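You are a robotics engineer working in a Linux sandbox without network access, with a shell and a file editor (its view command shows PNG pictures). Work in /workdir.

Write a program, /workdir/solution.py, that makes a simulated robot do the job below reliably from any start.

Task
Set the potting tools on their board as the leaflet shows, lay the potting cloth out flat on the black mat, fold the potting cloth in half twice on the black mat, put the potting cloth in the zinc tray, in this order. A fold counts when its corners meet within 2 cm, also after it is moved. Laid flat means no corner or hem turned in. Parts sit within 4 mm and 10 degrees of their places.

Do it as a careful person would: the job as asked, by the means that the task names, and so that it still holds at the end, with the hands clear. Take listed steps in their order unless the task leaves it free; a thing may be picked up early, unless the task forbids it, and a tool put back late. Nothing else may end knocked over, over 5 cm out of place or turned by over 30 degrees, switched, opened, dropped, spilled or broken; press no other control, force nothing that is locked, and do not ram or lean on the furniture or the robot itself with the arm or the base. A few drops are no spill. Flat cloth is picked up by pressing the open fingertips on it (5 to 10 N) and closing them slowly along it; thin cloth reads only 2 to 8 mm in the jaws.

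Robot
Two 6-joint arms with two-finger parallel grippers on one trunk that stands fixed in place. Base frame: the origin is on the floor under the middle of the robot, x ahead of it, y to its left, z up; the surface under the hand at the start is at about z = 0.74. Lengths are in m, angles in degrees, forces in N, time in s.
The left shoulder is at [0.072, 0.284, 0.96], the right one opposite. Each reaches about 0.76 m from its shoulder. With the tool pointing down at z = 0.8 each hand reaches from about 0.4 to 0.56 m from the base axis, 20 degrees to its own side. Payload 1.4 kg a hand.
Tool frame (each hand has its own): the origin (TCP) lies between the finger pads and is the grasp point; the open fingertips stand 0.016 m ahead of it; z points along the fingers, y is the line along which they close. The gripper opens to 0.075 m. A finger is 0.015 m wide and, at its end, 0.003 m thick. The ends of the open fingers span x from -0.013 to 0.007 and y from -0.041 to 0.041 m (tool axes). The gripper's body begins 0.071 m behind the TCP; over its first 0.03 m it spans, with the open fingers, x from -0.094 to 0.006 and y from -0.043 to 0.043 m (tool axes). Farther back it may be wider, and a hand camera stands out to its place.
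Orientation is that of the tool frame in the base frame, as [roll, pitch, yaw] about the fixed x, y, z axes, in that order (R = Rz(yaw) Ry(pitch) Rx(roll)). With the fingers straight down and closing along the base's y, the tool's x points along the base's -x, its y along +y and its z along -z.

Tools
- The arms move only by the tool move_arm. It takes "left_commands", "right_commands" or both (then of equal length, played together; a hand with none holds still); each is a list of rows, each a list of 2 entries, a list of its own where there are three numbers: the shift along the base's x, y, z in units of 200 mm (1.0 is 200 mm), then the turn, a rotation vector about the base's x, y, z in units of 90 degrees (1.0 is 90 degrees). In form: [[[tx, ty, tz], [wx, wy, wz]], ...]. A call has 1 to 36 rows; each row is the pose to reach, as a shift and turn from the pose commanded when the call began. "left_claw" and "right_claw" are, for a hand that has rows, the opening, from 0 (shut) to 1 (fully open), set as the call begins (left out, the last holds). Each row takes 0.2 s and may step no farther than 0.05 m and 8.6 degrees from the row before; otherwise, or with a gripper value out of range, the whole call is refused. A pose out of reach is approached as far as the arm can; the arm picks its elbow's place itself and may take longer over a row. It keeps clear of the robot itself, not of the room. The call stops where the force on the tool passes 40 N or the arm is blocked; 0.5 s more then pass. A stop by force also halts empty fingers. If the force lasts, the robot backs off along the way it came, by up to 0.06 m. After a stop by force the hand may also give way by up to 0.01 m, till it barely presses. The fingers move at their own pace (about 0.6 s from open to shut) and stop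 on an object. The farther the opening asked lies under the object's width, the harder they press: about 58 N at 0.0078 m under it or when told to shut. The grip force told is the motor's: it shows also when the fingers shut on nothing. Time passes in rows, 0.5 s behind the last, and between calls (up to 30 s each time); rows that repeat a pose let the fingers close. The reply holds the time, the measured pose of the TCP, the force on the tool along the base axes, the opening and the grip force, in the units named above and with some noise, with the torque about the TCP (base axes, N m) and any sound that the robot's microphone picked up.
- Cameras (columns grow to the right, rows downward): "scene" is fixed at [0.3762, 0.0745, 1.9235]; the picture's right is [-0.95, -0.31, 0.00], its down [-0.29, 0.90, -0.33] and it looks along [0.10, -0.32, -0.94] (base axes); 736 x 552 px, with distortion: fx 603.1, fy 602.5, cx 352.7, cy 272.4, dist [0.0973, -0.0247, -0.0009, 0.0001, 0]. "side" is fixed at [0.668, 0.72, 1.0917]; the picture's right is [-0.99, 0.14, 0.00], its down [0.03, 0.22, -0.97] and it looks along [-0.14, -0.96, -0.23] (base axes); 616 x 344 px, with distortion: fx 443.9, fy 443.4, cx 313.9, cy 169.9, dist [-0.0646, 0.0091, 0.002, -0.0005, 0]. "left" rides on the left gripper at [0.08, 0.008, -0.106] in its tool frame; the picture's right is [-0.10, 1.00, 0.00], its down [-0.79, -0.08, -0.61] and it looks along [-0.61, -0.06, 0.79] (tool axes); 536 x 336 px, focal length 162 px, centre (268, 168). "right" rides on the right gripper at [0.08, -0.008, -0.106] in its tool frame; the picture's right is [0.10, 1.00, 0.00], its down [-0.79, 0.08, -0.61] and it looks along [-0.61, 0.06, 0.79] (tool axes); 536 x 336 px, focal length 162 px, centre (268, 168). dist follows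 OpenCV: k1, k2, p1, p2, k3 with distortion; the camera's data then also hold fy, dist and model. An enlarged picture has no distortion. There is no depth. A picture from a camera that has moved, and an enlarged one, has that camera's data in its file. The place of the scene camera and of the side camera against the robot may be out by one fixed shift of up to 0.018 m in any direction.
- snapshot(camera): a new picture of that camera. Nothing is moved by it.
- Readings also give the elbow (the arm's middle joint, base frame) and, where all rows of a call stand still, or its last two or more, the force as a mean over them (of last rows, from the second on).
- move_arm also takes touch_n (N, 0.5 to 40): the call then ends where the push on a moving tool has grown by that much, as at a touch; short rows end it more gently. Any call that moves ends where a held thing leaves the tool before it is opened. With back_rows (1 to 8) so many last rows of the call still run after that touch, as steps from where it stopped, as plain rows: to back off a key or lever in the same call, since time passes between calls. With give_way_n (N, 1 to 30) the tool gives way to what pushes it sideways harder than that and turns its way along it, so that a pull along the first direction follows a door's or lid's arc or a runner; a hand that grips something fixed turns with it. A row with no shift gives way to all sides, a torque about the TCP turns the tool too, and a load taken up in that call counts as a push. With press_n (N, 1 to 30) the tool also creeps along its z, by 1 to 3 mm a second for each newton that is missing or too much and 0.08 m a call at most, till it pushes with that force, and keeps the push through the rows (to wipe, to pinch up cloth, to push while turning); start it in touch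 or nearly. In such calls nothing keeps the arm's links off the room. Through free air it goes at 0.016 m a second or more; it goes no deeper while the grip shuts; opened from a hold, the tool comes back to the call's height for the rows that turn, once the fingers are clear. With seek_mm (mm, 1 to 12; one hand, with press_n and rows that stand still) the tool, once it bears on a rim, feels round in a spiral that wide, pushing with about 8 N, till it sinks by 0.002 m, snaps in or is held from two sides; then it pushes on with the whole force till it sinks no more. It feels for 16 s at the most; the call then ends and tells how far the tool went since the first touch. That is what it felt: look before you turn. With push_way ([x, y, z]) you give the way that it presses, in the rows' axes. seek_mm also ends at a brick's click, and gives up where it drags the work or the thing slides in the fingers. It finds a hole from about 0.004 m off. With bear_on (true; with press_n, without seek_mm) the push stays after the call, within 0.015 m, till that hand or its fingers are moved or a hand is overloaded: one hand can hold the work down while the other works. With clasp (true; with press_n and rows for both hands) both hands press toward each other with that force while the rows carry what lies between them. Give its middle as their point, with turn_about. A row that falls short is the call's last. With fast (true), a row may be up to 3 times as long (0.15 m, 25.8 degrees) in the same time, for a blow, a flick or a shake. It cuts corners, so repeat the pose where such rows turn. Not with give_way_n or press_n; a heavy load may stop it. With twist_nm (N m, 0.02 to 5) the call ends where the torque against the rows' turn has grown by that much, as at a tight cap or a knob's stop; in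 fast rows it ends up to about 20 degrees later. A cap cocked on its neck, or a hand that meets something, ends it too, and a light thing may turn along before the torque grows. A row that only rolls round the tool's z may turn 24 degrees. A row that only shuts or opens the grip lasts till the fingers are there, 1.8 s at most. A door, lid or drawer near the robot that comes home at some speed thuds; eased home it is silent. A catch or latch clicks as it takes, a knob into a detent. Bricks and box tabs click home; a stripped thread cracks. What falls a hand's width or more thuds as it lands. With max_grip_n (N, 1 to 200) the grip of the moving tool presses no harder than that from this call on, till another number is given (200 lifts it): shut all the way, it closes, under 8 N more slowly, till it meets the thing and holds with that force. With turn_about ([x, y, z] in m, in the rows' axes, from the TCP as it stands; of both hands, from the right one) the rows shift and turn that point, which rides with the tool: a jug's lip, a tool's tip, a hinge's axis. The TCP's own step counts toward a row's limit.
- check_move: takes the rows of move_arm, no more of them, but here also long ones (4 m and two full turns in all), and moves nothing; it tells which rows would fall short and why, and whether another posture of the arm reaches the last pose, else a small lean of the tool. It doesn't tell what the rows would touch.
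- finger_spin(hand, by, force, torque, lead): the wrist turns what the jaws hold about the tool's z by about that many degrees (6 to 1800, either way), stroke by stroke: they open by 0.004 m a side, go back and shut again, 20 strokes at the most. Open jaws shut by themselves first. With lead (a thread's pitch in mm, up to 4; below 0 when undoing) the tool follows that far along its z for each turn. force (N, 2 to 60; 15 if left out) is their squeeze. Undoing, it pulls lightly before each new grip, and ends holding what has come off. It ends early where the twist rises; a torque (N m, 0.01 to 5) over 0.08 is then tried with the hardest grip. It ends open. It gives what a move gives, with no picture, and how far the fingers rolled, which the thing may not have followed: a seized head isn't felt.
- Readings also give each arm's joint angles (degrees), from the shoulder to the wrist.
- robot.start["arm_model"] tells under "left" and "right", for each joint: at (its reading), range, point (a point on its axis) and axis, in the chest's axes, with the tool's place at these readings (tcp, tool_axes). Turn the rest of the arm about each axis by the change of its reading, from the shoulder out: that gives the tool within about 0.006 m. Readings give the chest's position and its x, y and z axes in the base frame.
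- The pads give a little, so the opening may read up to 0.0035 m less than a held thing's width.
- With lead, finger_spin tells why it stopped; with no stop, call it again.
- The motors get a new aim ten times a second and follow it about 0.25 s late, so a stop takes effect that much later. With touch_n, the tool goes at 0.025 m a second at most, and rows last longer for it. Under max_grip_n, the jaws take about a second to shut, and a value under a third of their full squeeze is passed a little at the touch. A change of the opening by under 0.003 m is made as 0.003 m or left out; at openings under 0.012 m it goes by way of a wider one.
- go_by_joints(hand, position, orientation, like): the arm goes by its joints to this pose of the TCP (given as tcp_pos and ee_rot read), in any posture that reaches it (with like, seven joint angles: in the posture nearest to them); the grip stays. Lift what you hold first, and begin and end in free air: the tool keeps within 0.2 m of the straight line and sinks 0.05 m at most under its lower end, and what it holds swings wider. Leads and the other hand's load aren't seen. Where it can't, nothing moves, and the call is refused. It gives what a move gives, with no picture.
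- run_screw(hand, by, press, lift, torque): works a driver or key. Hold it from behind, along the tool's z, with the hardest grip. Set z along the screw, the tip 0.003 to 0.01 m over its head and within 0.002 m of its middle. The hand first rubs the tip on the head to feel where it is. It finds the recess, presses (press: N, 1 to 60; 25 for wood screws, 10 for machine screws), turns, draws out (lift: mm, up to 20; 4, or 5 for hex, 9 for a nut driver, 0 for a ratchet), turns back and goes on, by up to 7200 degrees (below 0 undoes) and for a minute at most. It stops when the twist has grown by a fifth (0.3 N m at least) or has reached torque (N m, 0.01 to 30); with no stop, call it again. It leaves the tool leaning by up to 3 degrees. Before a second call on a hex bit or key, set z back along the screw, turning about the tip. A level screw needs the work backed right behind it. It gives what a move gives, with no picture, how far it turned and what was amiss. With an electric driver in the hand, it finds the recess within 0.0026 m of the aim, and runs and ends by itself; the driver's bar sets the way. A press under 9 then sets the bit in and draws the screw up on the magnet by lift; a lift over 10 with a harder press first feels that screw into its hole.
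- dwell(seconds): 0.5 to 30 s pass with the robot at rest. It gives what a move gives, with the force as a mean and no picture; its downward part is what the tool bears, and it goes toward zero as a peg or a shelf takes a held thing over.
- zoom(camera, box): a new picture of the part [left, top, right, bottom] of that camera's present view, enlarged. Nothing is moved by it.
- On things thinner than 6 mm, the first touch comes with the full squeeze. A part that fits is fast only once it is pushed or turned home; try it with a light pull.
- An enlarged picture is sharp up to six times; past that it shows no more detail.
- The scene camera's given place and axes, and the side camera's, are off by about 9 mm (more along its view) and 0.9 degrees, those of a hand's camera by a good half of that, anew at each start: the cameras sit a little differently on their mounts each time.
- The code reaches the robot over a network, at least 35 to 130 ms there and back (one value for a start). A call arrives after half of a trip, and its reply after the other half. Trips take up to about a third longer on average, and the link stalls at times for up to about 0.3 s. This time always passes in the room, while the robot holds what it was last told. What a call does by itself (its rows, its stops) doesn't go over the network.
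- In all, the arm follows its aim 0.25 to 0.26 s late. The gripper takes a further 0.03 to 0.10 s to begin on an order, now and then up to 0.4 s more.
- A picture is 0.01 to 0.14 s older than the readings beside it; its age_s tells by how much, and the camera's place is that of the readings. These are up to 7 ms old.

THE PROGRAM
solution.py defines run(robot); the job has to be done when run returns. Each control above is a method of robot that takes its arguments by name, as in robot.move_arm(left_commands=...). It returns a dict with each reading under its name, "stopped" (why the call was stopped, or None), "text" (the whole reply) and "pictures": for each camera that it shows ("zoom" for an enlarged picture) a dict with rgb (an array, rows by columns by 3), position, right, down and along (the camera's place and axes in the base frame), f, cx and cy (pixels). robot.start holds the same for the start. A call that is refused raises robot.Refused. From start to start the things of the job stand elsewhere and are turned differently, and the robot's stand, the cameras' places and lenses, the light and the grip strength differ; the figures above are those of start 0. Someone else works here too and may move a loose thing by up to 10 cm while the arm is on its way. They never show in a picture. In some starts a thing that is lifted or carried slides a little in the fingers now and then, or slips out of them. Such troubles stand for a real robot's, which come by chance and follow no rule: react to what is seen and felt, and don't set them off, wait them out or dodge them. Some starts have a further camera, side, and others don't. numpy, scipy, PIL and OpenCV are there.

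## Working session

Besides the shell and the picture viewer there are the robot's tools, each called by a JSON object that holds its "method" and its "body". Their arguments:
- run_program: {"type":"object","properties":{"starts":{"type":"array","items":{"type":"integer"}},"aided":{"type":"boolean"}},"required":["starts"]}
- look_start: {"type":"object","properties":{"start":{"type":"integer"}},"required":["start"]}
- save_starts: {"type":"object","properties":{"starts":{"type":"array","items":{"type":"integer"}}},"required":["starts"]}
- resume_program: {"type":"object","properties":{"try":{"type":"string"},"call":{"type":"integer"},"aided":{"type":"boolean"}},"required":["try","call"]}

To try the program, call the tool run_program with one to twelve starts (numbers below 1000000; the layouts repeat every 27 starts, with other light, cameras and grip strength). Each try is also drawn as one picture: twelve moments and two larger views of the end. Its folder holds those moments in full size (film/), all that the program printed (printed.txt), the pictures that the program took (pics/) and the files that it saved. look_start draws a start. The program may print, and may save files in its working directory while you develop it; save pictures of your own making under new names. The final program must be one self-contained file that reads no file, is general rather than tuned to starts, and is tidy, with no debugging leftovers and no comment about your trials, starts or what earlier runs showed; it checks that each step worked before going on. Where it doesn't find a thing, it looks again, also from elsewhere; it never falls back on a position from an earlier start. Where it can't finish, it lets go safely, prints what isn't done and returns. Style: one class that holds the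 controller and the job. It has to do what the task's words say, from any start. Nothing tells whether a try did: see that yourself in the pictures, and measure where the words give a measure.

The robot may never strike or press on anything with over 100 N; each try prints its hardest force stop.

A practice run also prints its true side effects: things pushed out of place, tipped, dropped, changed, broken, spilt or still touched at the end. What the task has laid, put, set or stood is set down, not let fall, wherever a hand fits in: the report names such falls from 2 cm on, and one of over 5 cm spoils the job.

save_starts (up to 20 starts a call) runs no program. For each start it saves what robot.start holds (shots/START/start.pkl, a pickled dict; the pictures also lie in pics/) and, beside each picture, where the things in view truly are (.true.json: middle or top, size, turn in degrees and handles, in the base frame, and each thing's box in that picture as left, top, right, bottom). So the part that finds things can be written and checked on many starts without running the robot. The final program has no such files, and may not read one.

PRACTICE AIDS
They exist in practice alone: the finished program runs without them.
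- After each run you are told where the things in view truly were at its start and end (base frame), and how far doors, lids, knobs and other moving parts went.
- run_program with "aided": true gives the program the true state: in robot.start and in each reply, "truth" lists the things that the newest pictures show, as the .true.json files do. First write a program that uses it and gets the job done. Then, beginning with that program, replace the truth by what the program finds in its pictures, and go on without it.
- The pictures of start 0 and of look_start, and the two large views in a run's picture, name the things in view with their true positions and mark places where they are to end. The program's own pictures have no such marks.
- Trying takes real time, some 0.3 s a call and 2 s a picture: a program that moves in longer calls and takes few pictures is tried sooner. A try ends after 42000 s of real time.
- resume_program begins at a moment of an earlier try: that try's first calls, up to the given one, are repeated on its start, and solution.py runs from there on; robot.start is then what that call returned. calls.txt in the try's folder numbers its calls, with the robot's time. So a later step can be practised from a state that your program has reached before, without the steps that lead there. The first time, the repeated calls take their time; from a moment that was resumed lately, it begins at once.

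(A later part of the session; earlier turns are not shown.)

```bash
cd /workdir && for d in 090_start131 088_start112 089_start152 090_start132 090_start33; do echo $d $(ls runs/$d/pics | grep "left.png" | tail -3 | tr '\n' ' ') $(ls runs/$d/pics | wc -l); done; grep -n "stop\]" runs/090_start131/dev.txt runs/088_start112/dev.txt runs/089_start152/dev.txt| cut -c1-200; sed -n 975,1010p runs/090_start131/calls.txt | tr '\n' ';'
```

```text
090_start131 643_left.png 954_left.png 956_left.png 582
088_start112 784_left.png 786_left.png 947_left.png 536
089_start152 580_left.png 975_left.png 977_left.png 550
090_start132 906_left.png 909_left.png 945_left.png 406
090_start33 477_left.png 522_left.png 531_left.png 556
runs/090_start131/dev.txt:450:   [stop] 1411 stopped in row 3 (right hand): the held thing left the tool; the comma
runs/088_start112/dev.txt:222:   [stop] 630 stopped in row 3 (right hand): the force on the tool passed its limit 
runs/088_start112/dev.txt:427:   [stop] 1334 stopped in row 3 (right hand): the held thing left the tool; the comma
975 1549.4 s move_arm;976 1549.5 s check_move;977 1549.6 s zoom;978 1549.8 s zoom;979 1551.4 s move_arm;980 1552.8 s move_arm;981 1553.9 s move_arm;982 1554.9 s move_arm;983 1558.5 s move_arm;984 1559.8 s move_arm;985 1560.6 s go_by_joints;986 1562.0 s move_arm;987 1563.4 s move_arm;988 1564.5 s move_arm;989 1566.4 s move_arm;990 1567.5 s move_arm;991 1568.5 s move_arm;992 1570.5 s move_arm;993 1572.1 s move_arm;994 1573.1 s move_arm;995 1574.2 s move_arm;996 1575.2 s move_arm;997 1577.4 s move_arm;998 1579.1 s move_arm;999 1580.9 s move_arm;1000 1581.9 s move_arm;1001 1583.5 s move_arm;1002 1585.2 s move_arm;1003 1585.3 s snapshot;1004 1586.5 s move_arm;1005 1587.7 s move_arm;1006 1592.8 s move_arm;1007 1594.8 s move_arm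;1008 1594.9 s snapshot;1009 1595.1 s zoom;1010 1595.9 s zoom;
```

```bash
cd /workdir && cat > t161.py <<'EOF'
import glob,cv2,numpy as np,re
fs=[]
for d in ('090_start131','088_start112','089_start152','090_start132','090_start33'):
    L=sorted(glob.glob('runs/%s/pics/*_left.png'%d),key=lambda f:int(re.findall(r'(\d+)_left',f)[0]))
    n=len(re.findall('hems moved',open('runs/%s/dev.txt'%d).read()));H=re.findall('hems moved.*',open('runs/%s/dev.txt'%d).read())
    for f,h in list(zip(L[-n:],H))[1::2]: print(f,h);fs.append(f)
ims=[cv2.resize(cv2.imread(f)[20:260,108:428],(480,360),interpolation=cv2.INTER_CUBIC) for f in fs]
while len(ims)%4: ims.append(0*ims[0])
cv2.imwrite('tmp/m.png',np.vstack([np.hstack(ims[i:i+4]) for i in range(0,len(ims),4)]))
EOF
python t161.py
```

```text
runs/090_start131/pics/1185_left.png hems moved [ 21.  22. -16. -29.] [0.0143, 0.0034]
runs/090_start131/pics/1278_left.png hems moved [ 26.  16.   4. -11.] [0.0022, 0.0027]
runs/088_start112/pics/947_left.png hems moved [ 19.   6.  -2. -18.] [0.0024, 0.002]
runs/089_start152/pics/1083_left.png hems moved [ 18.  17. -31. -32.] [0.0134, 0.0038]
runs/090_start132/pics/945_left.png hems moved [ 17.  17. -15. -16.] [0.0054, 0.0033]
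runs/090_start33/pics/1218_left.png hems moved [  1.   1. -38. -53.] [0.0053, 0.0045]
```

View /workdir/tmp/m.png

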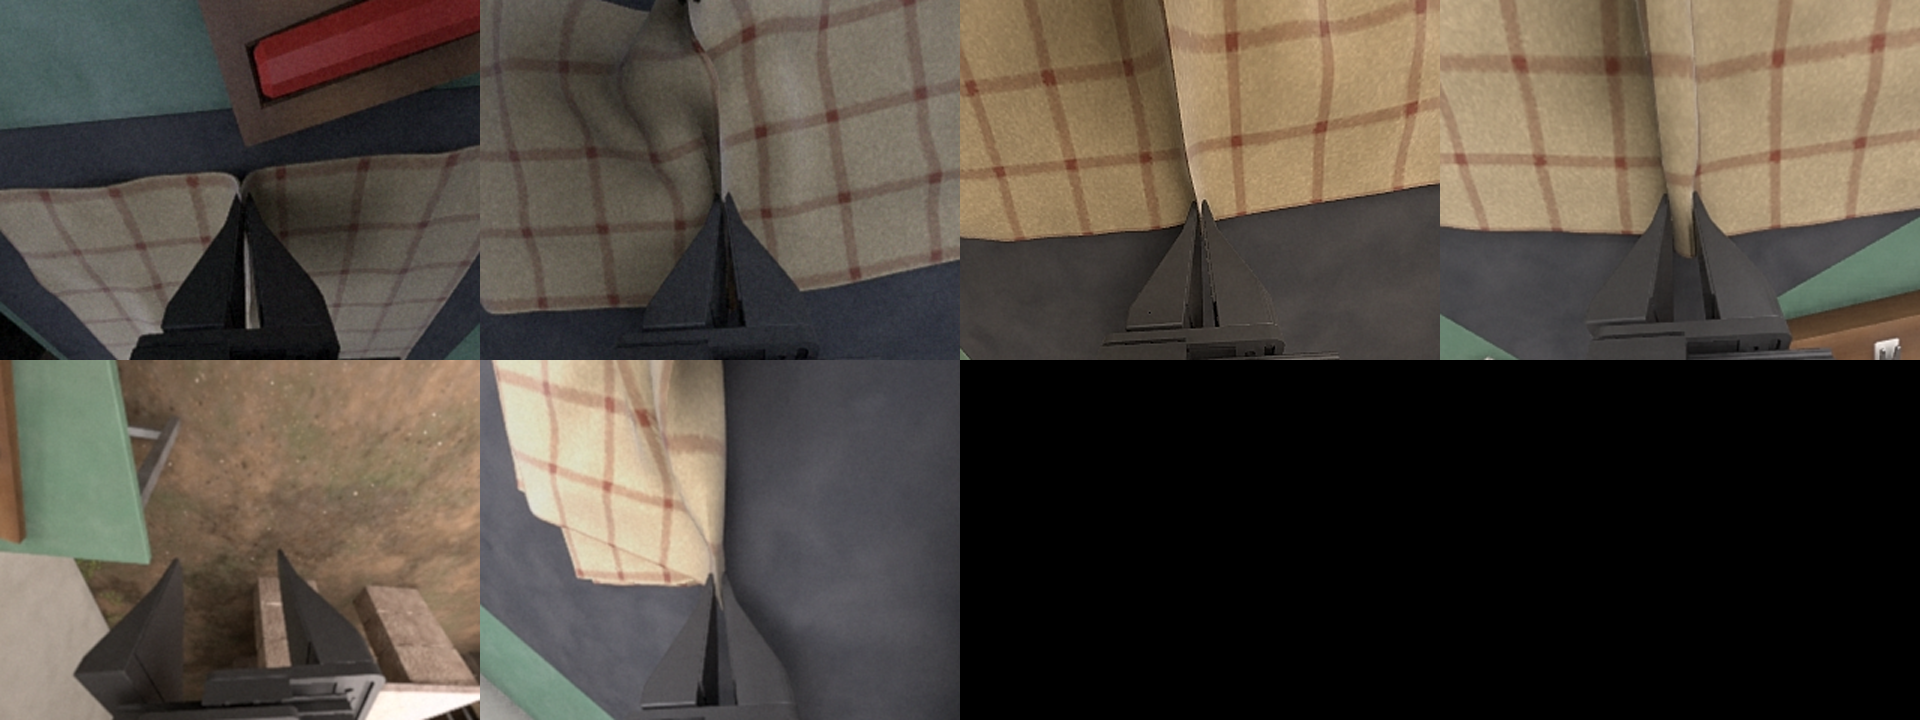

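```bash
cd /workdir && grep -n "def shortfall" -A6 src/*.py | cut -d- -f3-; cat exp/p3.py; grep -n "def dev_stage" -A22 exp/plib.py exp/clib.py | cut -d- -f3- | cut -c1-260; grep CHECKPOINT runs/090_start131/dev.txt; ls runs/090_start131 | grep ck_; grep -n "def pairs" -A12 exp/*.py | cut -d- -f3- | cut -c1-220 | head -14
```

```text
src/a_geom.py:153:def shortfall(reply):
    """How far, by the robot's own account, a move falls short of its rows."""
    return max(map(float, re.findall(r"short by ([0-9.]+) m", reply["text"])), default=0.0)


# ---------------------------------------------------------------- cameras

def run(robot):
    j=PottingJob(Counted(robot));j.keep=0;j.robot._cap[0]=1000
    guarded(body,j);times(j)
def body(j):
    j.take_bearings();j.clear_board();j.clear_tray();checkpoint(j,'begin');times(j)
    closed=j.fold_once()
    if closed is None: return
    j.robot._cap[0]=j.reading['clock']+450
    creases=j.fold_again(closed)
    if creases is not None: log('STOWED',j.stow_cloth(creases))
exp/plib.py:43:def dev_stage(j,name,arg=None):
    j.stage=(name,arg)
    if name=='items':
        log('ITEMS',[dev_seat(j,it)[5:] for it in KIT],'intr %.3f %.3f'%(j.intrusion(j.board,BOARD_HALF),j.intrusion(j.tray,TRAY_HALF)),j.strayed('board'),j.strayed('tray'))
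    if name in('fold1','fold2'):
        v=folded_view(j,name);sidepic(j,name,np.r_[v.middle,MAT_Z],.13)
    checkpoint(j,name);times(j)
def dev_done(j):
    j.picture('scene');log('END',[dev_seat(j,it)[5:] for it in KIT],j.strayed('board'),j.strayed('tray'),pairs(j));times(j)
def dev_pinch(j,h,T):
    if tcloth(j): log('   corner dist',np.round(np.linalg.norm(true_corners(j)[:,:2]+offset(j)-apply(T,FINGERTIP)[:2],axis=1)*1e3).astype(int).tolist())
def dev_fetched(j,g):
    v=j.look_at_cloth()
    if v: log('   fetched',keepv(j,v,'round',marks=[x.point for x in g.values()]))
def restore_from(robot,f):
    d=pickle.load(open(f,'rb'));j=PottingJob.__new__(PottingJob);vars(j).update(d);j.robot=Counted(robot);j.reading=robot.start;j.aim_lost=dict.fromkeys(HANDS,True);j.parking=getattr(j,'parking',dict.fromkeys(HANDS,PARKED));j.first_seen={};j.heap=[];j.spreads=
def landing_pics(j,label):
    ims=[]
    for h in HANDS:
        c=j.zoom_on(h,j.tip(h)+np.array([[x,y,z] for x in(-.05,.05) for y in(-.05,.05) for z in(-.03,.01)]));ims.append(cv2.resize(c.rgb,(round(220*c.rgb.shape[1]/c.rgb.shape[0]),220),interpolation=cv2.INTER_AREA))
    m=(j.tip('left')+j.tip('right'))/2
    for name in('scene','side'):
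        if name in j.gains:
CHECKPOINT items call 603 clock 891.1
CHECKPOINT flat call 880 clock 1376.7
CHECKPOINT fold1 call 915 clock 1425.7
CHECKPOINT strip call 972 clock 1532.1
CHECKPOINT flat call 1111 clock 1768.7
CHECKPOINT fold1 call 1146 clock 1817.9
CHECKPOINT strip call 1201 clock 1926.9
ck_1111.pkl
ck_1146.pkl
ck_1201.pkl
ck_603.pkl
ck_880.pkl
ck_915.pkl
ck_972.pkl
exp/plib.py:19:def pairs(j):
    t=tcloth(j)
    if not t: return ''
    C=np.array(t['own_corners']);return {'%d%d'%(a,b):np.round((C[b]-C[a])*1e3).astype(int).tolist() for a,b in itertools.combinations(range(4),2) if norm(C[a]-C[b])<.12}
def dev_place(j,p): j.flat_truth=true_corners(j).copy();log('   fold: grip %d mid %s way %d %s'%(np.degrees(heading(p.grip.u)),p.middle,np.degrees(heading(p.way)),np.round(p.parts,1)),'tilt',[round(np.degrees(np.arcsin(a
def dev_ridge(j,view,place,shifts):
    ref=keepv(j,view,'ref');C0=np.array(j.flat_truth);g=place.grip
    for h in HANDS:
        p=g.middle+SIDE[h]*g.reach*g.u;v=j.look_at_cloth(h,p,.2)
        if v: keepv(j,v,'lift',hand=h,T=j.where(h),ref=ref,point=p,way=place.way,shift=shifts[h],u=g.u)
    log('   hems moved',np.round((true_corners(j)-C0)[:,:2]@place.way*1e3))
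def folded_view(j,tag,near=None):
    j.park();j.track_furniture(j.picture('scene'));v=j.look_at_cloth('scene',near);w=j.look_at_cloth('scene',v.middle,.24 if v.share>.35 else .16)
```

```bash
cd /workdir && sed -n 1092,1106p runs/090_start127/calls.txt | tr '\n' ';'; echo; grep -n "class Counted" -A28 exp/devhead.py | cut -d- -f2- | cut -c1-250; grep -n "def plan_routes" -A42 src/h_plan.py | cut -d- -f2-; grep -n "def passable" -A22 src/h_plan.py | cut -d- -f2-; grep -n "def follow" -A16 src/*.py | head -18 | cut -d- -f3-
```

```text
1092 1797.7 s move_arm;1093 1798.6 s move_arm;1094 1800.2 s move_arm;1095 1802.5 s move_arm;1096 1802.5 s snapshot;1097 1808.8 s move_arm;1098 1808.9 s snapshot;1099 1811.2 s move_arm;1100 1812.3 s move_arm;1101 1813.1 s go_by_joints;1102 1813.8 s go_by_joints;1103 1815.0 s move_arm;1104 1820.1 s move_arm;1105 1821.7 s move_arm;1106 1821.7 s snapshot;
13:class Counted:
    def __init__(s, robot):
        s._cap = [3200]; s._r = robot; s.start = robot.start; s.Refused = robot.Refused; s.n = 0; s.real = {}; s.truth = {t['name']: t for t in robot.start.get('truth', [])}
    def __getattr__(s, k):
        f = getattr(s._r, k)
        def g(**a):
            s.n += 1
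            t0 = time.time(); r = f(**a); key = k + ('P' if 'press_n' in a else ''); s.real[key] = s.real.get(key, 0) + time.time() - t0
            if r.get('clock',0)>getattr(s,'_cap',[1e9])[0]: s._cap[0]+=60;raise TimeoutError
            if r.get('truth'): s.truth.update({t['name']: t for t in r['truth']})
            if r.get('stopped'): log('   [stop]', s.n, r['stopped'][:70])
            if 'short' in r.get('text',''): i=r['text'].index('short');log('   [short]',s.n,r['text'][max(0,i-80):i+120].replace('\n',' '))
            return r
        return g
def ck_key(r): return 'ck_%.1f_%.3f_%.3f' % (r['clock'], r['left_tcp_pos'][0], r['right_tcp_pos'][1])
def checkpoint(j, name=''):
    j.reading = j.robot.dwell(seconds=0.5)
    d = {k: v for k, v in vars(j).items() if k not in ('robot', 'reading', 'sightings')}
    d['_n'] = j.robot.n; d['_pos'] = (j.reading['clock'], j.reading['left_tcp_pos'], j.reading['right_tcp_pos'])
    pickle.dump(d, open('ck_%d.pkl' % j.robot.n, 'wb')); log('CHECKPOINT', name, 'call', j.robot.n, 'clock', j.reading['clock'])
def restore(robot):
    r = robot.start; best = None
    for f in sorted(glob.glob('/workdir/runs/*/ck_*.pkl'))[::-1][:400]:
        d = pickle.load(open(f, 'rb')); c, l, rr = d['_pos']
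        e = abs(c - r['clock']) * .01 + norm(np.subtract(l, r['left_tcp_pos'])) + norm(np.subtract(rr, r['right_tcp_pos']))
        if best is None or e < best[0]: best = (e, d, f)
        if e < 3e-4: break
    log('restored', best[2], best[0])
    j = PottingJob.__new__(PottingJob); vars(j).update(best[1]); j.robot = Counted(robot); j.robot.n = j._n; j.reading = r
154:    def plan_routes(self, starts, routes, axes=None, creased=False):
        """Plans the fingertips' polylines from start poses; axes are the wished tool axes at their corners."""
        plans, costs, tasks = {}, {}, {}
        points, at = waypoints([[apply(starts[h], FINGERTIP), *routes[h]] for h in routes], 0.06)
        for h, p in zip(routes, points):
            marks = [pose(R) for R in [starts[h][:3, :3], *(axes[h] if axes else [starts[h][:3, :3]] * len(routes[h]))]]
            wishes = [blend(marks[math.ceil(s) - 1], marks[math.ceil(s)], s - math.ceil(s) + 1)[:3, :3] for s in at]
            tasks[h] = (h, p, starts[h], wishes, unit(np.cross(starts[h][:3, 1], UP)) @ starts[h][:3, :3] if creased else None)
            plans[h], costs[h] = self.plan_carry(*tasks[h])
            if costs[h] >= 50:
                return plans, costs[h]
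        if len(plans) == 2 and crowding(self.arms_apart({h: np.array(plans[h]) for h in HANDS})).any():
            for h in (*HANDS, HANDS[0]):
                plans[h], costs[h] = self.plan_carry(*tasks[h], plans[OTHER[h]])
        return plans, sum(costs.values())

    def carry(self, routes, axes=None, step=0.03, **options):
        """Leads the fingertips of one or both hands along polylines; returns False if there is no clear way."""
        plans, cost = self.plan_routes({h: self.where(h) for h in routes}, routes, axes)
        if cost < 50:
            self.follow(plans, step, **options)
        return cost < 50

    def passable(self, plans):
        """Whether the robot itself finds the hands' way through these poses clear of its body and of its other arm."""
        rows = {}
        for h, poses in plans.items():
            origin = tool_pose(h, self.aim[h])
            goals = [tool_pose(h, q) for q in self.angles_for(h, np.array(poses))[0]]
            rows[h + "_commands"] = [(pose_change(origin, T) / ROW_UNITS[:, None]).tolist() for T in goals[:36]]
        try:
            return shortfall(self.robot.check_move(**rows)) < 0.004
        except self.robot.Refused:
            return True
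177:    def passable(self, plans):
        """Whether the robot itself finds the hands' way through these poses clear of its body and of its other arm."""
        rows = {}
        for h, poses in plans.items():
            origin = tool_pose(h, self.aim[h])
            goals = [tool_pose(h, q) for q in self.angles_for(h, np.array(poses))[0]]
            rows[h + "_commands"] = [(pose_change(origin, T) / ROW_UNITS[:, None]).tolist() for T in goals[:36]]
        try:
            return shortfall(self.robot.check_move(**rows)) < 0.004
        except self.robot.Refused:
            return True
src/h_plan.py:141:    def follow(self, plans, step=0.03, **options):
        """Leads one or both hands through their poses in step with each other."""
        last, paths = {h: self.where(h) for h in plans}, {h: [] for h in plans}
        for goals in zip(*plans.values()):
            goals = dict(zip(plans, goals))
            count = max(len(self.line(h, goals[h], step, last[h])) for h in plans)
            for h in plans:
                between = [blend(last[h], goals[h], (i + 1) / count) for i in range(count)]
                tips = np.linspace(apply(last[h], FINGERTIP), apply(goals[h], FINGERTIP), count + 1)[1:]
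                paths[h] += list(self.angles_for(h, tip_poses(np.array(between)[:, :3, :3], tips))[0])
            last = goals
        return self.play(paths, **{"free": True, **options})

    def plan_routes(self, starts, routes, axes=None, creased=False):
        """Plans the fingertips' polylines from start poses; axes are the wished tool axes at their corners."""
        plans, costs, tasks = {}, {}, {}
        points, at = waypoints([[apply(starts[h], FINGERTIP), *routes[h]] for h in routes], 0.06)
```

```bash
cd /workdir && sed -n 1068,1092p runs/090_start127/calls.txt | tr '\n' ';'; grep -n -A8 "hems moved \[ 15" runs/090_start127/dev.txt | cut -c1-120; python - <<'EOF'
import glob,re,cv2,numpy as np
L=sorted(glob.glob('runs/090_start127/pics/*.png'),key=lambda f:int(re.findall(r'(\d+)_\w+\.png',f)[0]))
i=max(k for k,f in enumerate(L) if 'left' in f);print(L[i:i+3])
cv2.imwrite('tmp/m.png',np.hstack([cv2.resize(cv2.imread(f),(640,480)) for f in L[i+1:i+3]]))
EOF
```

```text
1068 1752.6 s move_arm;1069 1757.2 s move_arm;1070 1757.2 s snapshot;1071 1757.5 s zoom;1072 1758.7 s dwell;1073 1768.0 s move_arm;1074 1769.5 s move_arm;1075 1775.7 s move_arm;1076 1775.8 s check_move;1077 1775.8 s zoom;1078 1775.9 s zoom;1079 1777.5 s move_arm;1080 1778.5 s move_arm;1081 1779.4 s move_arm;1082 1780.6 s move_arm;1083 1781.6 s move_arm;1084 1782.5 s move_arm;1085 1786.8 s move_arm;1086 1788.0 s move_arm;1087 1789.4 s go_by_joints;1088 1790.8 s move_arm;1089 1792.3 s move_arm;1090 1793.7 s move_arm;1091 1796.0 s move_arm;1092 1797.7 s move_arm;367:   hems moved [ 15.  17. -20. -21.] [0.0055, 0.0043]
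368-   [short] 1097 oached as far as the arm can: row 27 (row 27: the arm would meet the other arm; short by 0.005 m and
369-   laid LAYERS s [5, -2, 0, 17] out [2, 3, 0, 7] z [17, 5, 4, 1] MAX 21 ADJ 21
370-   put down ['left', 'right']
371-   board share 0.91 [0. 0.]
372-   tray moved [0. 0.]
373-   pair score 1.50 worth 0.7 0.7 hold 0.2 len 0.167 dir 108 cost 0.2 fetch [0, 0]
374-ROUND 035_round share 0.17 {'left': '0.9', 'right': '0.3'} open 0.17 tshort [353, 357, 372, 363] z [1, 4, 6, 17] t 1
375-   moved left scene [7. 2.] hem 0.8 worth 0.6 cost 0.1
['runs/090_start127/pics/1152_left.png', 'runs/090_start127/pics/1162_scene.png', 'runs/090_start127/pics/1163_zoom.png']
```

View /workdir/tmp/m.png

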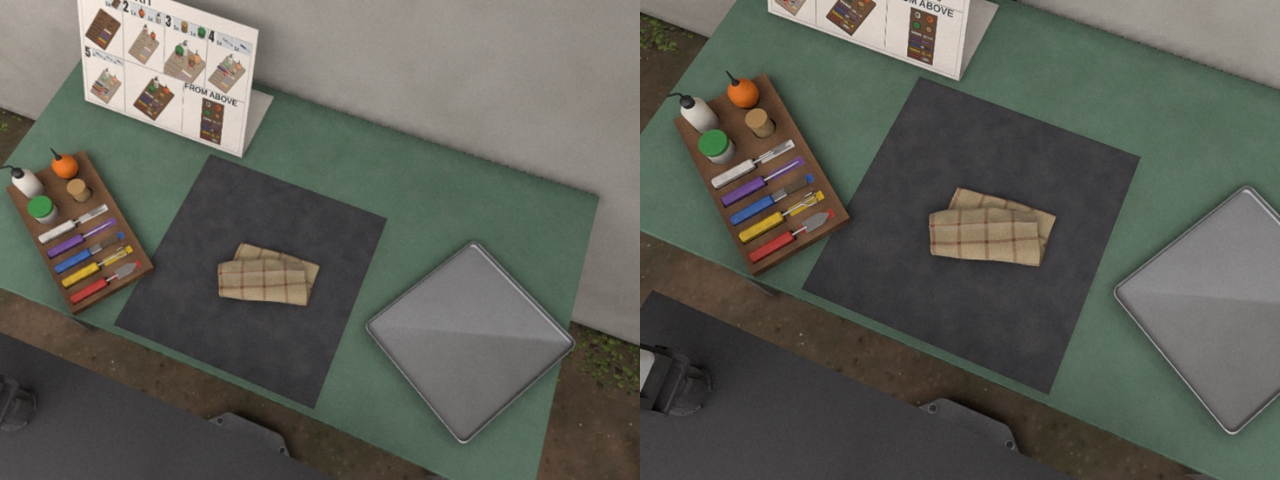

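```bash
cd /workdir && cat t130.py | cut -c1-260; sed -n 1,30p t107.py | cut -c1-260; sed -n 100,140p src/h_plan.py
```

```text
# planning-only run of folds and strip steering over layouts
exec(open('t115.py').read().split('\nif __name__')[0])
def synth(j,C):
    grid=plan_points(j.mat[:2,3],.36);n=len(grid);m=cv2.fillPoly(np.zeros((n,n),np.uint8),[np.round((C-grid[0,0])/PLAN_STEP).astype(np.int32)],1)
    tones=np.dstack([.2*m,-.3*m,4.5+0*m]).astype(np.float32);return cloth_view(grid[0,0],tones,np.zeros((n,n),bool))
def ready(i,seed=0):
    j=jittered(i,seed);j.poses={x.name:j.board@x.seat for x in KIT};j.heap=[]
    def drag(by): j.tray=shifted(j.tray,by)
    j.drag_tray=drag;j.clear_tray();return j
def rect(mid,way,a,b): return np.array([mid+way*a*x+across(way)*b*y for x,y in ((1,1),(-1,1),(-1,-1),(1,-1))])
def dev_strip(*a): pass
def one(i,seed):
    j=ready(i,seed);rng=np.random.default_rng(seed+i)
    C=j.best_square(rect(j.mat[:2,3],direction(heading(j.mat[:,0])+rng.normal(0,.1)),HALF_SIDE,HALF_SIDE))+rng.normal(0,.01,2);v=synth(j,C)
    g=j.crease_grips(v,hem_corners(v),range(4),[HEM_INSET]*4)
    if not g: return 'NO GRIP'
    bad=direction(rng.uniform(0,6.3));P=j.plan_folds(g,FIRST_FOLD,lambda w:.9*(w@bad<0)-.2*w@j.to_tray())
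    if not P: return 'NO FOLD'
    p=P[0];S=NS(T=flat_pose(*p.middle,0,heading(p.way)),n=[]);base=lift_to(rect(np.zeros(2),np.r_[1.,0],HALF_SIDE/2,HALF_SIDE),0.)
    j.cloth_in_sight=lambda:synth(j,apply(S.T,base)[:,:2])
    def stroke(hand,T,by,gap,swing):
        pt=apply(inverse(S.T),apply(T,FINGERTIP)*[1,1,0]);mx,my,sw=towed(pt[:2],(lift_to(by*rng.uniform(.85,1),0.)@S.T[:3,:3])[:2]);S.T=S.T@flat_pose(mx,my,0,sw*rng.uniform(.85,1.1))
        S.n.append('%s%.0f'%(hand[0],norm(by)*1e3));S.front=min(getattr(S,'front',1),apply(inverse(j.table_frame())@S.T,base)[:,0].min()+MAT_HALF[0])
    j.stroke=stroke;t0=time.time();r=j.arrange_strip(p.way);s='f1 %.1f way %d: %s front %.0f (%.0fs)'%(p.cost,np.degrees(heading(p.way)),' '.join(S.n),getattr(S,'front',0)*1e3,time.time()-t0)
    if not r: return s+' NO STRIP'
    Q=j.second_folds(*r);return s+(' f2 %.1f way %d'%(Q[0].cost,np.degrees(heading(Q[0].way))) if Q else ' NO FOLD2')
if __name__=='__main__':
  for i in eval(sys.argv[1]):
    for seed in eval(sys.argv[2]): print(i,seed,one(i,seed),flush=True)
# tow feasibility for all layouts after making room
exec(open('mock.py').read());VERB=False
def room(j):
    j.homes={'board':j.board,'tray':j.tray}
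    for _ in range(3):
        p=j.plan_board_aside()
        if p is None: break
        j.board=shifted(j.board,p.by)
    j.poses={it.name:j.board@it.seat for it in KIT}
    def drag(by): j.tray=shifted(j.tray,by)
    j.drag_tray=drag;j.clear_tray();del j.drag_tray
def laid_out(i):
    j,t=mock_job(i);f='tmp/room_%d.pkl'%i
    if os.path.exists(f): j.board,j.tray,j.homes=pickle.load(open(f,'rb'));j.poses={it.name:j.board@it.seat for it in KIT}
    else: room(j);pickle.dump((j.board,j.tray,j.homes),open(f,'wb'))
    return j
import os
if __name__=='__main__':
  for i in map(int,sys.argv[1:]):
    j=laid_out(i);to=j.to_tray();o=[]
    for d in (-.07,.08):
      m=j.mat[:2,3]+d*to
      for chir in (1,-1):
        apex=m+.135*to;along=-direction(heading(to)+chir*math.pi/4);back=-direction(heading(to)-chir*math.pi/4);p=apex+.01*back+.03*along;by=j.tray[:2,3]-m
        t0=time.time();pl=j.plan_tow(p,lift_to(back,0.),by+.015*to);o.append('%.1f%s tilt %.2f>%.2f %.0fs'%(pl.cost,pl.hand[0],pl.run/.025,math.atan2(pl.plans[pl.hand][-1][:2,2]@back,-pl.plans[pl.hand][-1][2,2]),time.time()-t0) if pl.cost<50 else 'inf')
    print(i,'tray',j.tray[:2,3].round(2),'dist %.2f'%norm(j.tray[:2,3]-j.mat[:2,3]),'end %.2f'%norm(p+by+.015*to-SHOULDER['right'][:2]),o,flush=True)
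            sets.append(np.concatenate([placed(poses[h], balls[:, :3]), links], 1))
        radii, (a, b) = np.r_[balls[:, 3] + 0.004, radii], sets
        squares = (a ** 2).sum(2)[:, :, None] + (b ** 2).sum(2)[:, None] - 2 * a @ b.transpose(0, 2, 1)
        return (np.sqrt(np.maximum(squares, 0)) - radii[:, None] - radii).min((1, 2))

    def tip(self, hand):
        return apply(self.where(hand), FINGERTIP)

    def plan_carry(self, hand, points, start, wishes, hinge=None, others=None):
        """Tool poses, near the wished axes, that lead the fingertips from a start pose through points; and their cost.

        A hinge is the tool axis that lies along a held crease; others are the other hand's poses at the same times."""
        last, turns = self.angles_for(hand, start)[0][None], NEAR_TURNS if hinge is None else hinge_turns(hinge)
        totals, layers = np.zeros(1), []
        for i, (p, wish) in enumerate(zip(points, wishes)):
            if hinge is None:
                T = tip_poses(np.concatenate([wish @ turns, turn([0, 0, heading(p - SHOULDER[hand])]) @ STANCES]), p)
                cost = 0.7 * (2 - T[:, :3, 1] @ wish[:, 1] - T[:, :3, 2] @ wish[:, 2])
            else:
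                T = tip_poses(wish @ turns, p)
                cost = 6 * (1 - T[:, :3, :3] @ hinge @ (wish @ hinge)) + (6 if i == len(points) - 1 else 2.5 if i > len(points) - 7 else 0.5) * (1 - T[:, :3, 2] @ wish[:, 2])
            q, slack = self.angles_for(hand, T)
            cost += 3 * np.maximum(0.2 - slack, 0)
            best = np.argsort(cost + 100 * (slack < 0.04))[:min(250, (slack >= 0.04).sum())]
            if not len(best):
                return None, math.inf
            T, q = T[best], q[best]
            room = self.clearance(hand, T, q, 0.01, skip=("table", OTHER[hand]))
            room = np.minimum(room, lowest(T, 0.01, 0.005) - MAT_Z + 0.018)
            cost = cost[best] + 60 * np.maximum(0.028 - room, 0) + 50 * (room < 0.008)
            if others is not None:
                cost += crowding(self.arms_apart({hand: T, OTHER[hand]: others[i][None]})) / 2
            steps = totals + 3 * (((q[:, None] - last) * [1, 1, 1, 1, 1, 0.6]) ** 2).sum(2)
            layers.append((T, steps.argmin(1)))
            totals, last = steps.min(1) + cost, q
        k, poses = totals.argmin(), []
        for T, back in layers[::-1]:
            poses.insert(0, T[k])
            k = back[k]
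        return poses, float(totals.min())
```

```bash
cd /workdir && cat > t162.py <<'EOF'
exec(open('t130.py').read().split('\nif __name__')[0])
D=((0.325, 0.202, 0, 0), (0.315, 0.182, 0, 0), (0.16, 0.148, 0, 0), (0.09, 0.118, 0, 0), (0.055, 0.085, 0.1, 0),(0.02, 0.037, 0.8, 0), (0.0, 0.0095, 0.8, 0))
for i in eval(sys.argv[1]):
    j=ready(i,0)
    C=j.best_square(rect(j.mat[:2,3],direction(heading(j.mat[:,0])),HALF_SIDE,HALF_SIDE));v=synth(j,C)
    g=j.first_grips(v);o=[]
    for R in (FIRST_FOLD,D):
        for s in (1,-1):
            P=j.plan_folds(g,R,lambda w:5*(s*w[0]<0));p=P and P[0]
            o.append('%4d %.1f(%.0f) x%+d'%(np.degrees(heading(p.way)),p.cost,p.parts[2],1e3*(p.middle-j.mat[:2,3])[0]) if p else 'none')
    print(i,j.mat[:2,3].round(2),' | '.join(o),flush=True)
EOF
python t162.py "[0,1,3,4,6]" > tmp/a.out & python t162.py "[8,13,16,17,19,21]"; wait; cat tmp/a.out
```

```text
0 [ 0.38 -0.31]   44 2.1(6) x+14 | -135 3.3(11) x+42 |   44 2.8(8) x+42 |   44 7.8(8) x+42
1 [0.44 0.1 ]    0 1.9(8) x+14 |  179 1.5(7) x+0 |    0 3.0(10) x+42 |  179 1.9(8) x-41Traceback (most recent call last):
  File "/workdir/t162.py", line 4, in <module>
    j=ready(i,0)
  File "<string>", line 9, in ready
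  File "/workdir/tmp/_all.py", line 2480, in clear_tray
    self.drag_tray(min(shifts, key=lambda by: 5 * max(self.intrusion(shifted(self.tray, by), TRAY_HALF) - wanted, 0)
    ~~~~~~~~~~~~~~^^^^^^^^^^^^^^^^^^^^^^^^^^^^^^^^^^^^^^^^^^^^^^^^^^^^^^^^^^^^^^^^^^^^^^^^^^^^^^^^^^^^^^^^^^^^^^^^^^
                       + norm(by) + 20 * self.off_table(shifted(self.tray, by), TRAY_HALF)), attempt % 2 == 0)
                       ^^^^^^^^^^^^^^^^^^^^^^^^^^^^^^^^^^^^^^^^^^^^^^^^^^^^^^^^^^^^^^^^^^^^^^^^^^^^^^^^^^^^^^^
TypeError: ready.<locals>.drag() takes 1 positional argument but 2 were given
Traceback (most recent call last):
  File "/workdir/t162.py", line 4, in <module>
    j=ready(i,0)
  File "<string>", line 9, in ready
  File "/workdir/tmp/_all.py", line 2480, in clear_tray
    self.drag_tray(min(shifts, key=lambda by: 5 * max(self.intrusion(shifted(self.tray, by), TRAY_HALF) - wanted, 0)
    ~~~~~~~~~~~~~~^^^^^^^^^^^^^^^^^^^^^^^^^^^^^^^^^^^^^^^^^^^^^^^^^^^^^^^^^^^^^^^^^^^^^^^^^^^^^^^^^^^^^^^^^^^^^^^^^^
TypeError: ready.<locals>.drag() takes 1 positional argument but 2 were given
```

```bash
cd /workdir && wc -l src/* && cat src/e_cloth_vision.py | head -120
```

```text
   198 src/a_geom.py
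   258 src/b_vision.py
   114 src/c_body.py
   100 src/d_space.py
   266 src/e_cloth_vision.py
   341 src/f_items.py
   295 src/g_arms.py
   187 src/h_plan.py
   525 src/k_items.py
   211 src/m_room.py
   533 src/p_cloth.py
   367 src/q_fold.py
    61 src/r_job.py
     5 src/z_run.py
  3461 total


# ---------------------------------------------------------------- seeing the cloth

CLOTH_SIDE = 0.376
STRIPE_PERIOD, STRIPE_WIDTH = 0.0463, 0.003
STRIPE_INSETS = np.arange(-0.006, 0.0101, 0.002)
PLAN_STEP, SPOT_STEP = 0.001, 0.006
PINCH_GAP, FOLD_GAP, STROKE_GAP, HEM_INSET = 0.045, 0.05, 0.02, 0.014
OPEN_INSET, RIDGE_INSET, RIDGE_GAP = 0.022, 0.082, 0.036
FLAT_FLAW = 0.007
# What a pinch is worth at so much from a corner. It leaves a lasting crease, which curls a corner that is too near.
CORNER_WORTH = ((0.03, 0.044, 0.052, 0.072, 0.085, 0.11), (-2.0, 0.0, 0.9, 1.0, 0.3, 0.0))
HALF_SIDE, RIDGE, EASY_REACH = CLOTH_SIDE / 2, 0.024, 0.52
TOW_HEIGHT, TOW_GAP, PINCH_FORCE, WIDE_GAP = 0.035, 0.03, 7, 0.06
LEAFLET_FOOT, TABLE_END = (0.252, 0.11), 0.645
# What the jaws read at the least on a ridge of one layer of cloth and of two; more than the last is a crumpled wad.
ONE_LAYER, TWO_LAYERS, WAD = 0.001, 0.00285, 0.009
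# How the fingertips land outspread cloth: how far from their last place and how high they are, how far each hand pulls outward, and
# how far the fingers are tilted ahead. Only when the cloth is taut does the hem in front of the hands come to lie forward.
LANDING = ((-0.09, 0.12, 0.02, 0.45), (-0.01, 0.07, 0.02, 0.45), (0.014, 0.05, 0.02, 0.45), (0.012, 0.03, 0.02, 0.45),
           (0.0, 0.005, 0.02, 0.45), (0.0, 0.005, 0.0, 0.45))
# How the fingertips lay down cloth that hangs from a crease: how far from their last place and how high they are, how far the fingers
# are tilted toward the trailing cloth, and how the crease slants. Four layers fan out as they hang; a long, slanted drag gathers them.
FIRST_FOLD = ((0.24, 0.202, 0, 0), (0.22, 0.182, 0, 0), (0.14, 0.152, 0, 0), (0.105, 0.131, 0, 0), (0.065, 0.096, 0, 0),
              (0.02, 0.037, 0.8, 0), (0.0, 0.0095, 0.8, 0))
SECOND_FOLD = ((0.325, 0.208, 0.95, 0.24), (0.32, 0.188, 0.95, 0.24), (0.12, 0.141, 0.95, 0.24), (0.07, 0.094, 0.95, 0.17),
               (0.02, 0.035, 0.73, 0), (0.0, 0.01, 0.73, 0))


def across(v):
    """The level vector a quarter turn to the left."""
    v = np.asarray(v, float)
    return np.stack([-v[..., 1], v[..., 0]], -1)


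def map_value(ground, layer, points):
    i = np.clip(np.round((np.asarray(points)[..., :2] - ground.origin) / 0.01).astype(int), 0, len(layer) - 1)
    return layer[i[..., 0], i[..., 1]]


def plan_points(middle, half):
    ticks = np.arange(-half, half, PLAN_STEP)
    return np.stack(np.meshgrid(middle[0] + ticks, middle[1] + ticks), -1)


def plan_sample(view, layer, points):
    return sample(layer, (np.asarray(points)[..., :2] - view.origin) / PLAN_STEP)


def cloth_view(origin, tones, unknown, near=None):
    """The cloth in a plan of colour tones: its mask, its outline (anticlockwise, every 2 mm) and its stripes."""
    smooth = cv2.GaussianBlur(tones, (0, 0), 1.0)
    warm = (smooth[..., 0] - smooth[..., 1] > 0.17) & (smooth[..., 0] > 0.035) & (smooth[..., 0] < 0.6) & (smooth[..., 2] > 3.45) & ~unknown
    warm = cv2.morphologyEx(warm.astype(np.uint8), cv2.MORPH_OPEN, np.ones((5, 5), np.uint8))
    contours = cv2.findContours(cv2.morphologyEx(warm, cv2.MORPH_CLOSE, np.ones((3, 3), np.uint8)), cv2.RETR_EXTERNAL,
                                cv2.CHAIN_APPROX_NONE)[0]
    contours = [c for c in contours if cv2.contourArea(c) > 0.002 / PLAN_STEP ** 2]
    if not contours:
        return None
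    contour = max(contours, key=lambda c: cv2.contourArea(c) if near is None
                  else cv2.pointPolygonTest(c, ((near - origin) / PLAN_STEP).tolist(), True))
    mask = cv2.fillPoly(np.zeros_like(warm), [contour], 1).astype(np.float32)
    line = ndimage.gaussian_filter1d(contour[:, 0].astype(float), 1.5, axis=0, mode="wrap")
    line = line if cv2.contourArea(contour, True) > 0 else line[::-1]
    run = np.r_[0, np.cumsum(np.linalg.norm(np.diff(line, axis=0, append=line[:1]), axis=1))]
    outline = np.stack([np.interp(np.arange(0, run[-1], 2.0), run[:-1], c, period=run[-1]) for c in line.T], 1)
    view = NS(origin=np.asarray(origin), mask=mask, red=smooth[..., 0].copy(), bright=smooth[..., 2].copy(),
              outline=origin + outline * PLAN_STEP, share=float(mask.sum()) * (PLAN_STEP / CLOTH_SIDE) ** 2,
              middle=origin + np.argwhere(mask).mean(0)[::-1] * PLAN_STEP,
              depth=cv2.distanceTransform(mask.astype(np.uint8), cv2.DIST_L2, 5) * PLAN_STEP,
              unknown=cv2.dilate(unknown.astype(np.float32), np.ones((9, 9), np.uint8)))
    view.corners = outline_corners(view)
    return view


def stripe_match(view, grid, along, inward, phases):
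    """How well the stripes in grids (n x along x inward) fit those by a hem, with the cross stripes at the best of these phases."""
    def stripes(ticks, firsts):
        return np.exp(-0.5 * (((ticks - firsts[:, None] + STRIPE_PERIOD / 2) % STRIPE_PERIOD - STRIPE_PERIOD / 2) / STRIPE_WIDTH) ** 2)

    models = (stripes(along, phases)[:, None, :, None] + stripes(inward, STRIPE_INSETS)[:, None]).reshape(-1, len(along) * len(inward)).T
    grid = grid.reshape(-1, len(models), 2)
    inside, red = plan_sample(view, view.depth, grid) > 0.002, np.minimum(plan_sample(view, view.red, grid), 0.25)
    count = inside.sum(1, keepdims=True) + 1e-9
    red = (red - (red * inside).sum(1, keepdims=True) / count) * inside
    spread = inside @ models ** 2 - (inside @ models) ** 2 / count
    scores = red @ models / np.sqrt((red ** 2).sum(1, keepdims=True) * np.maximum(spread, 0) + 1e-9)
    return scores.max(1) * (inside.mean(1) > 0.6)


def outline_corners(view):
    """The points of the outline that stick out, each rated as a corner of the cloth's own (0 to 1)."""
    P = view.outline
    ahead, behind = (np.roll(P, -s * 15, 0) - np.roll(P, -s * 2, 0) for s in (1, -1))
    opening = np.arctan2((across(ahead) * behind).sum(1), (ahead * behind).sum(1)) % (2 * math.pi)
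    chord = np.linalg.norm(np.roll(P, -10, 0) - np.roll(P, 10, 0), axis=1) + (opening > 2.5)
    corners, ticks = [], np.arange(0.003, 0.059, 0.002)
    for i in np.flatnonzero((chord == ndimage.minimum_filter1d(chord, 17, mode="wrap")) & (opening < 2.4)):
        lines, bend = [], 0.0
        for s in (1, -1):
            arc = P[(i + s * np.arange(3, 20)) % len(P)]
            _, spread, axes = np.linalg.svd(arc - arc.mean(0))
            lines.append((arc.mean(0), axes[0] * np.sign(axes[0] @ (arc[-1] - arc[0]))))
            bend = max(bend, spread[1] / math.sqrt(len(arc)))
        (a, u), (b, v) = lines
        angle = math.atan2(across(u) @ v, u @ v) % (2 * math.pi)
        tip = a + u * (across(v) @ (b - a)) / (across(v) @ u) if 0.5 < angle < 2.5 else P[i]
        blunt = float(np.linalg.norm(P - tip, axis=1).min())
        tip = tip if blunt < 0.008 else P[i]
        stripes = stripe_match(view, tip + ticks[:, None, None] * u + ticks[:, None] * v, ticks, ticks, STRIPE_INSETS)[0]
        own = (np.clip((stripes - 0.35) / 0.35, 0, 1) * np.clip(1.5 - abs(angle - math.pi / 2) / 0.4, 0, 1)
               * np.clip(1.6 - blunt / 0.006, 0, 1) * np.clip(1.6 - bend / 0.002, 0.2, 1))
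        if not plan_sample(view, view.unknown, P[None, i:i + 1])[0, 0]:
            pointed = np.clip((0.108 - norm(P[i - 30] - P[(i + 30) % len(P)])) / 0.024, 0, 1)
            corners.append(NS(tip=tip, own=float(own), pointed=float(pointed)))
    return corners


def edge_spots(view):
```

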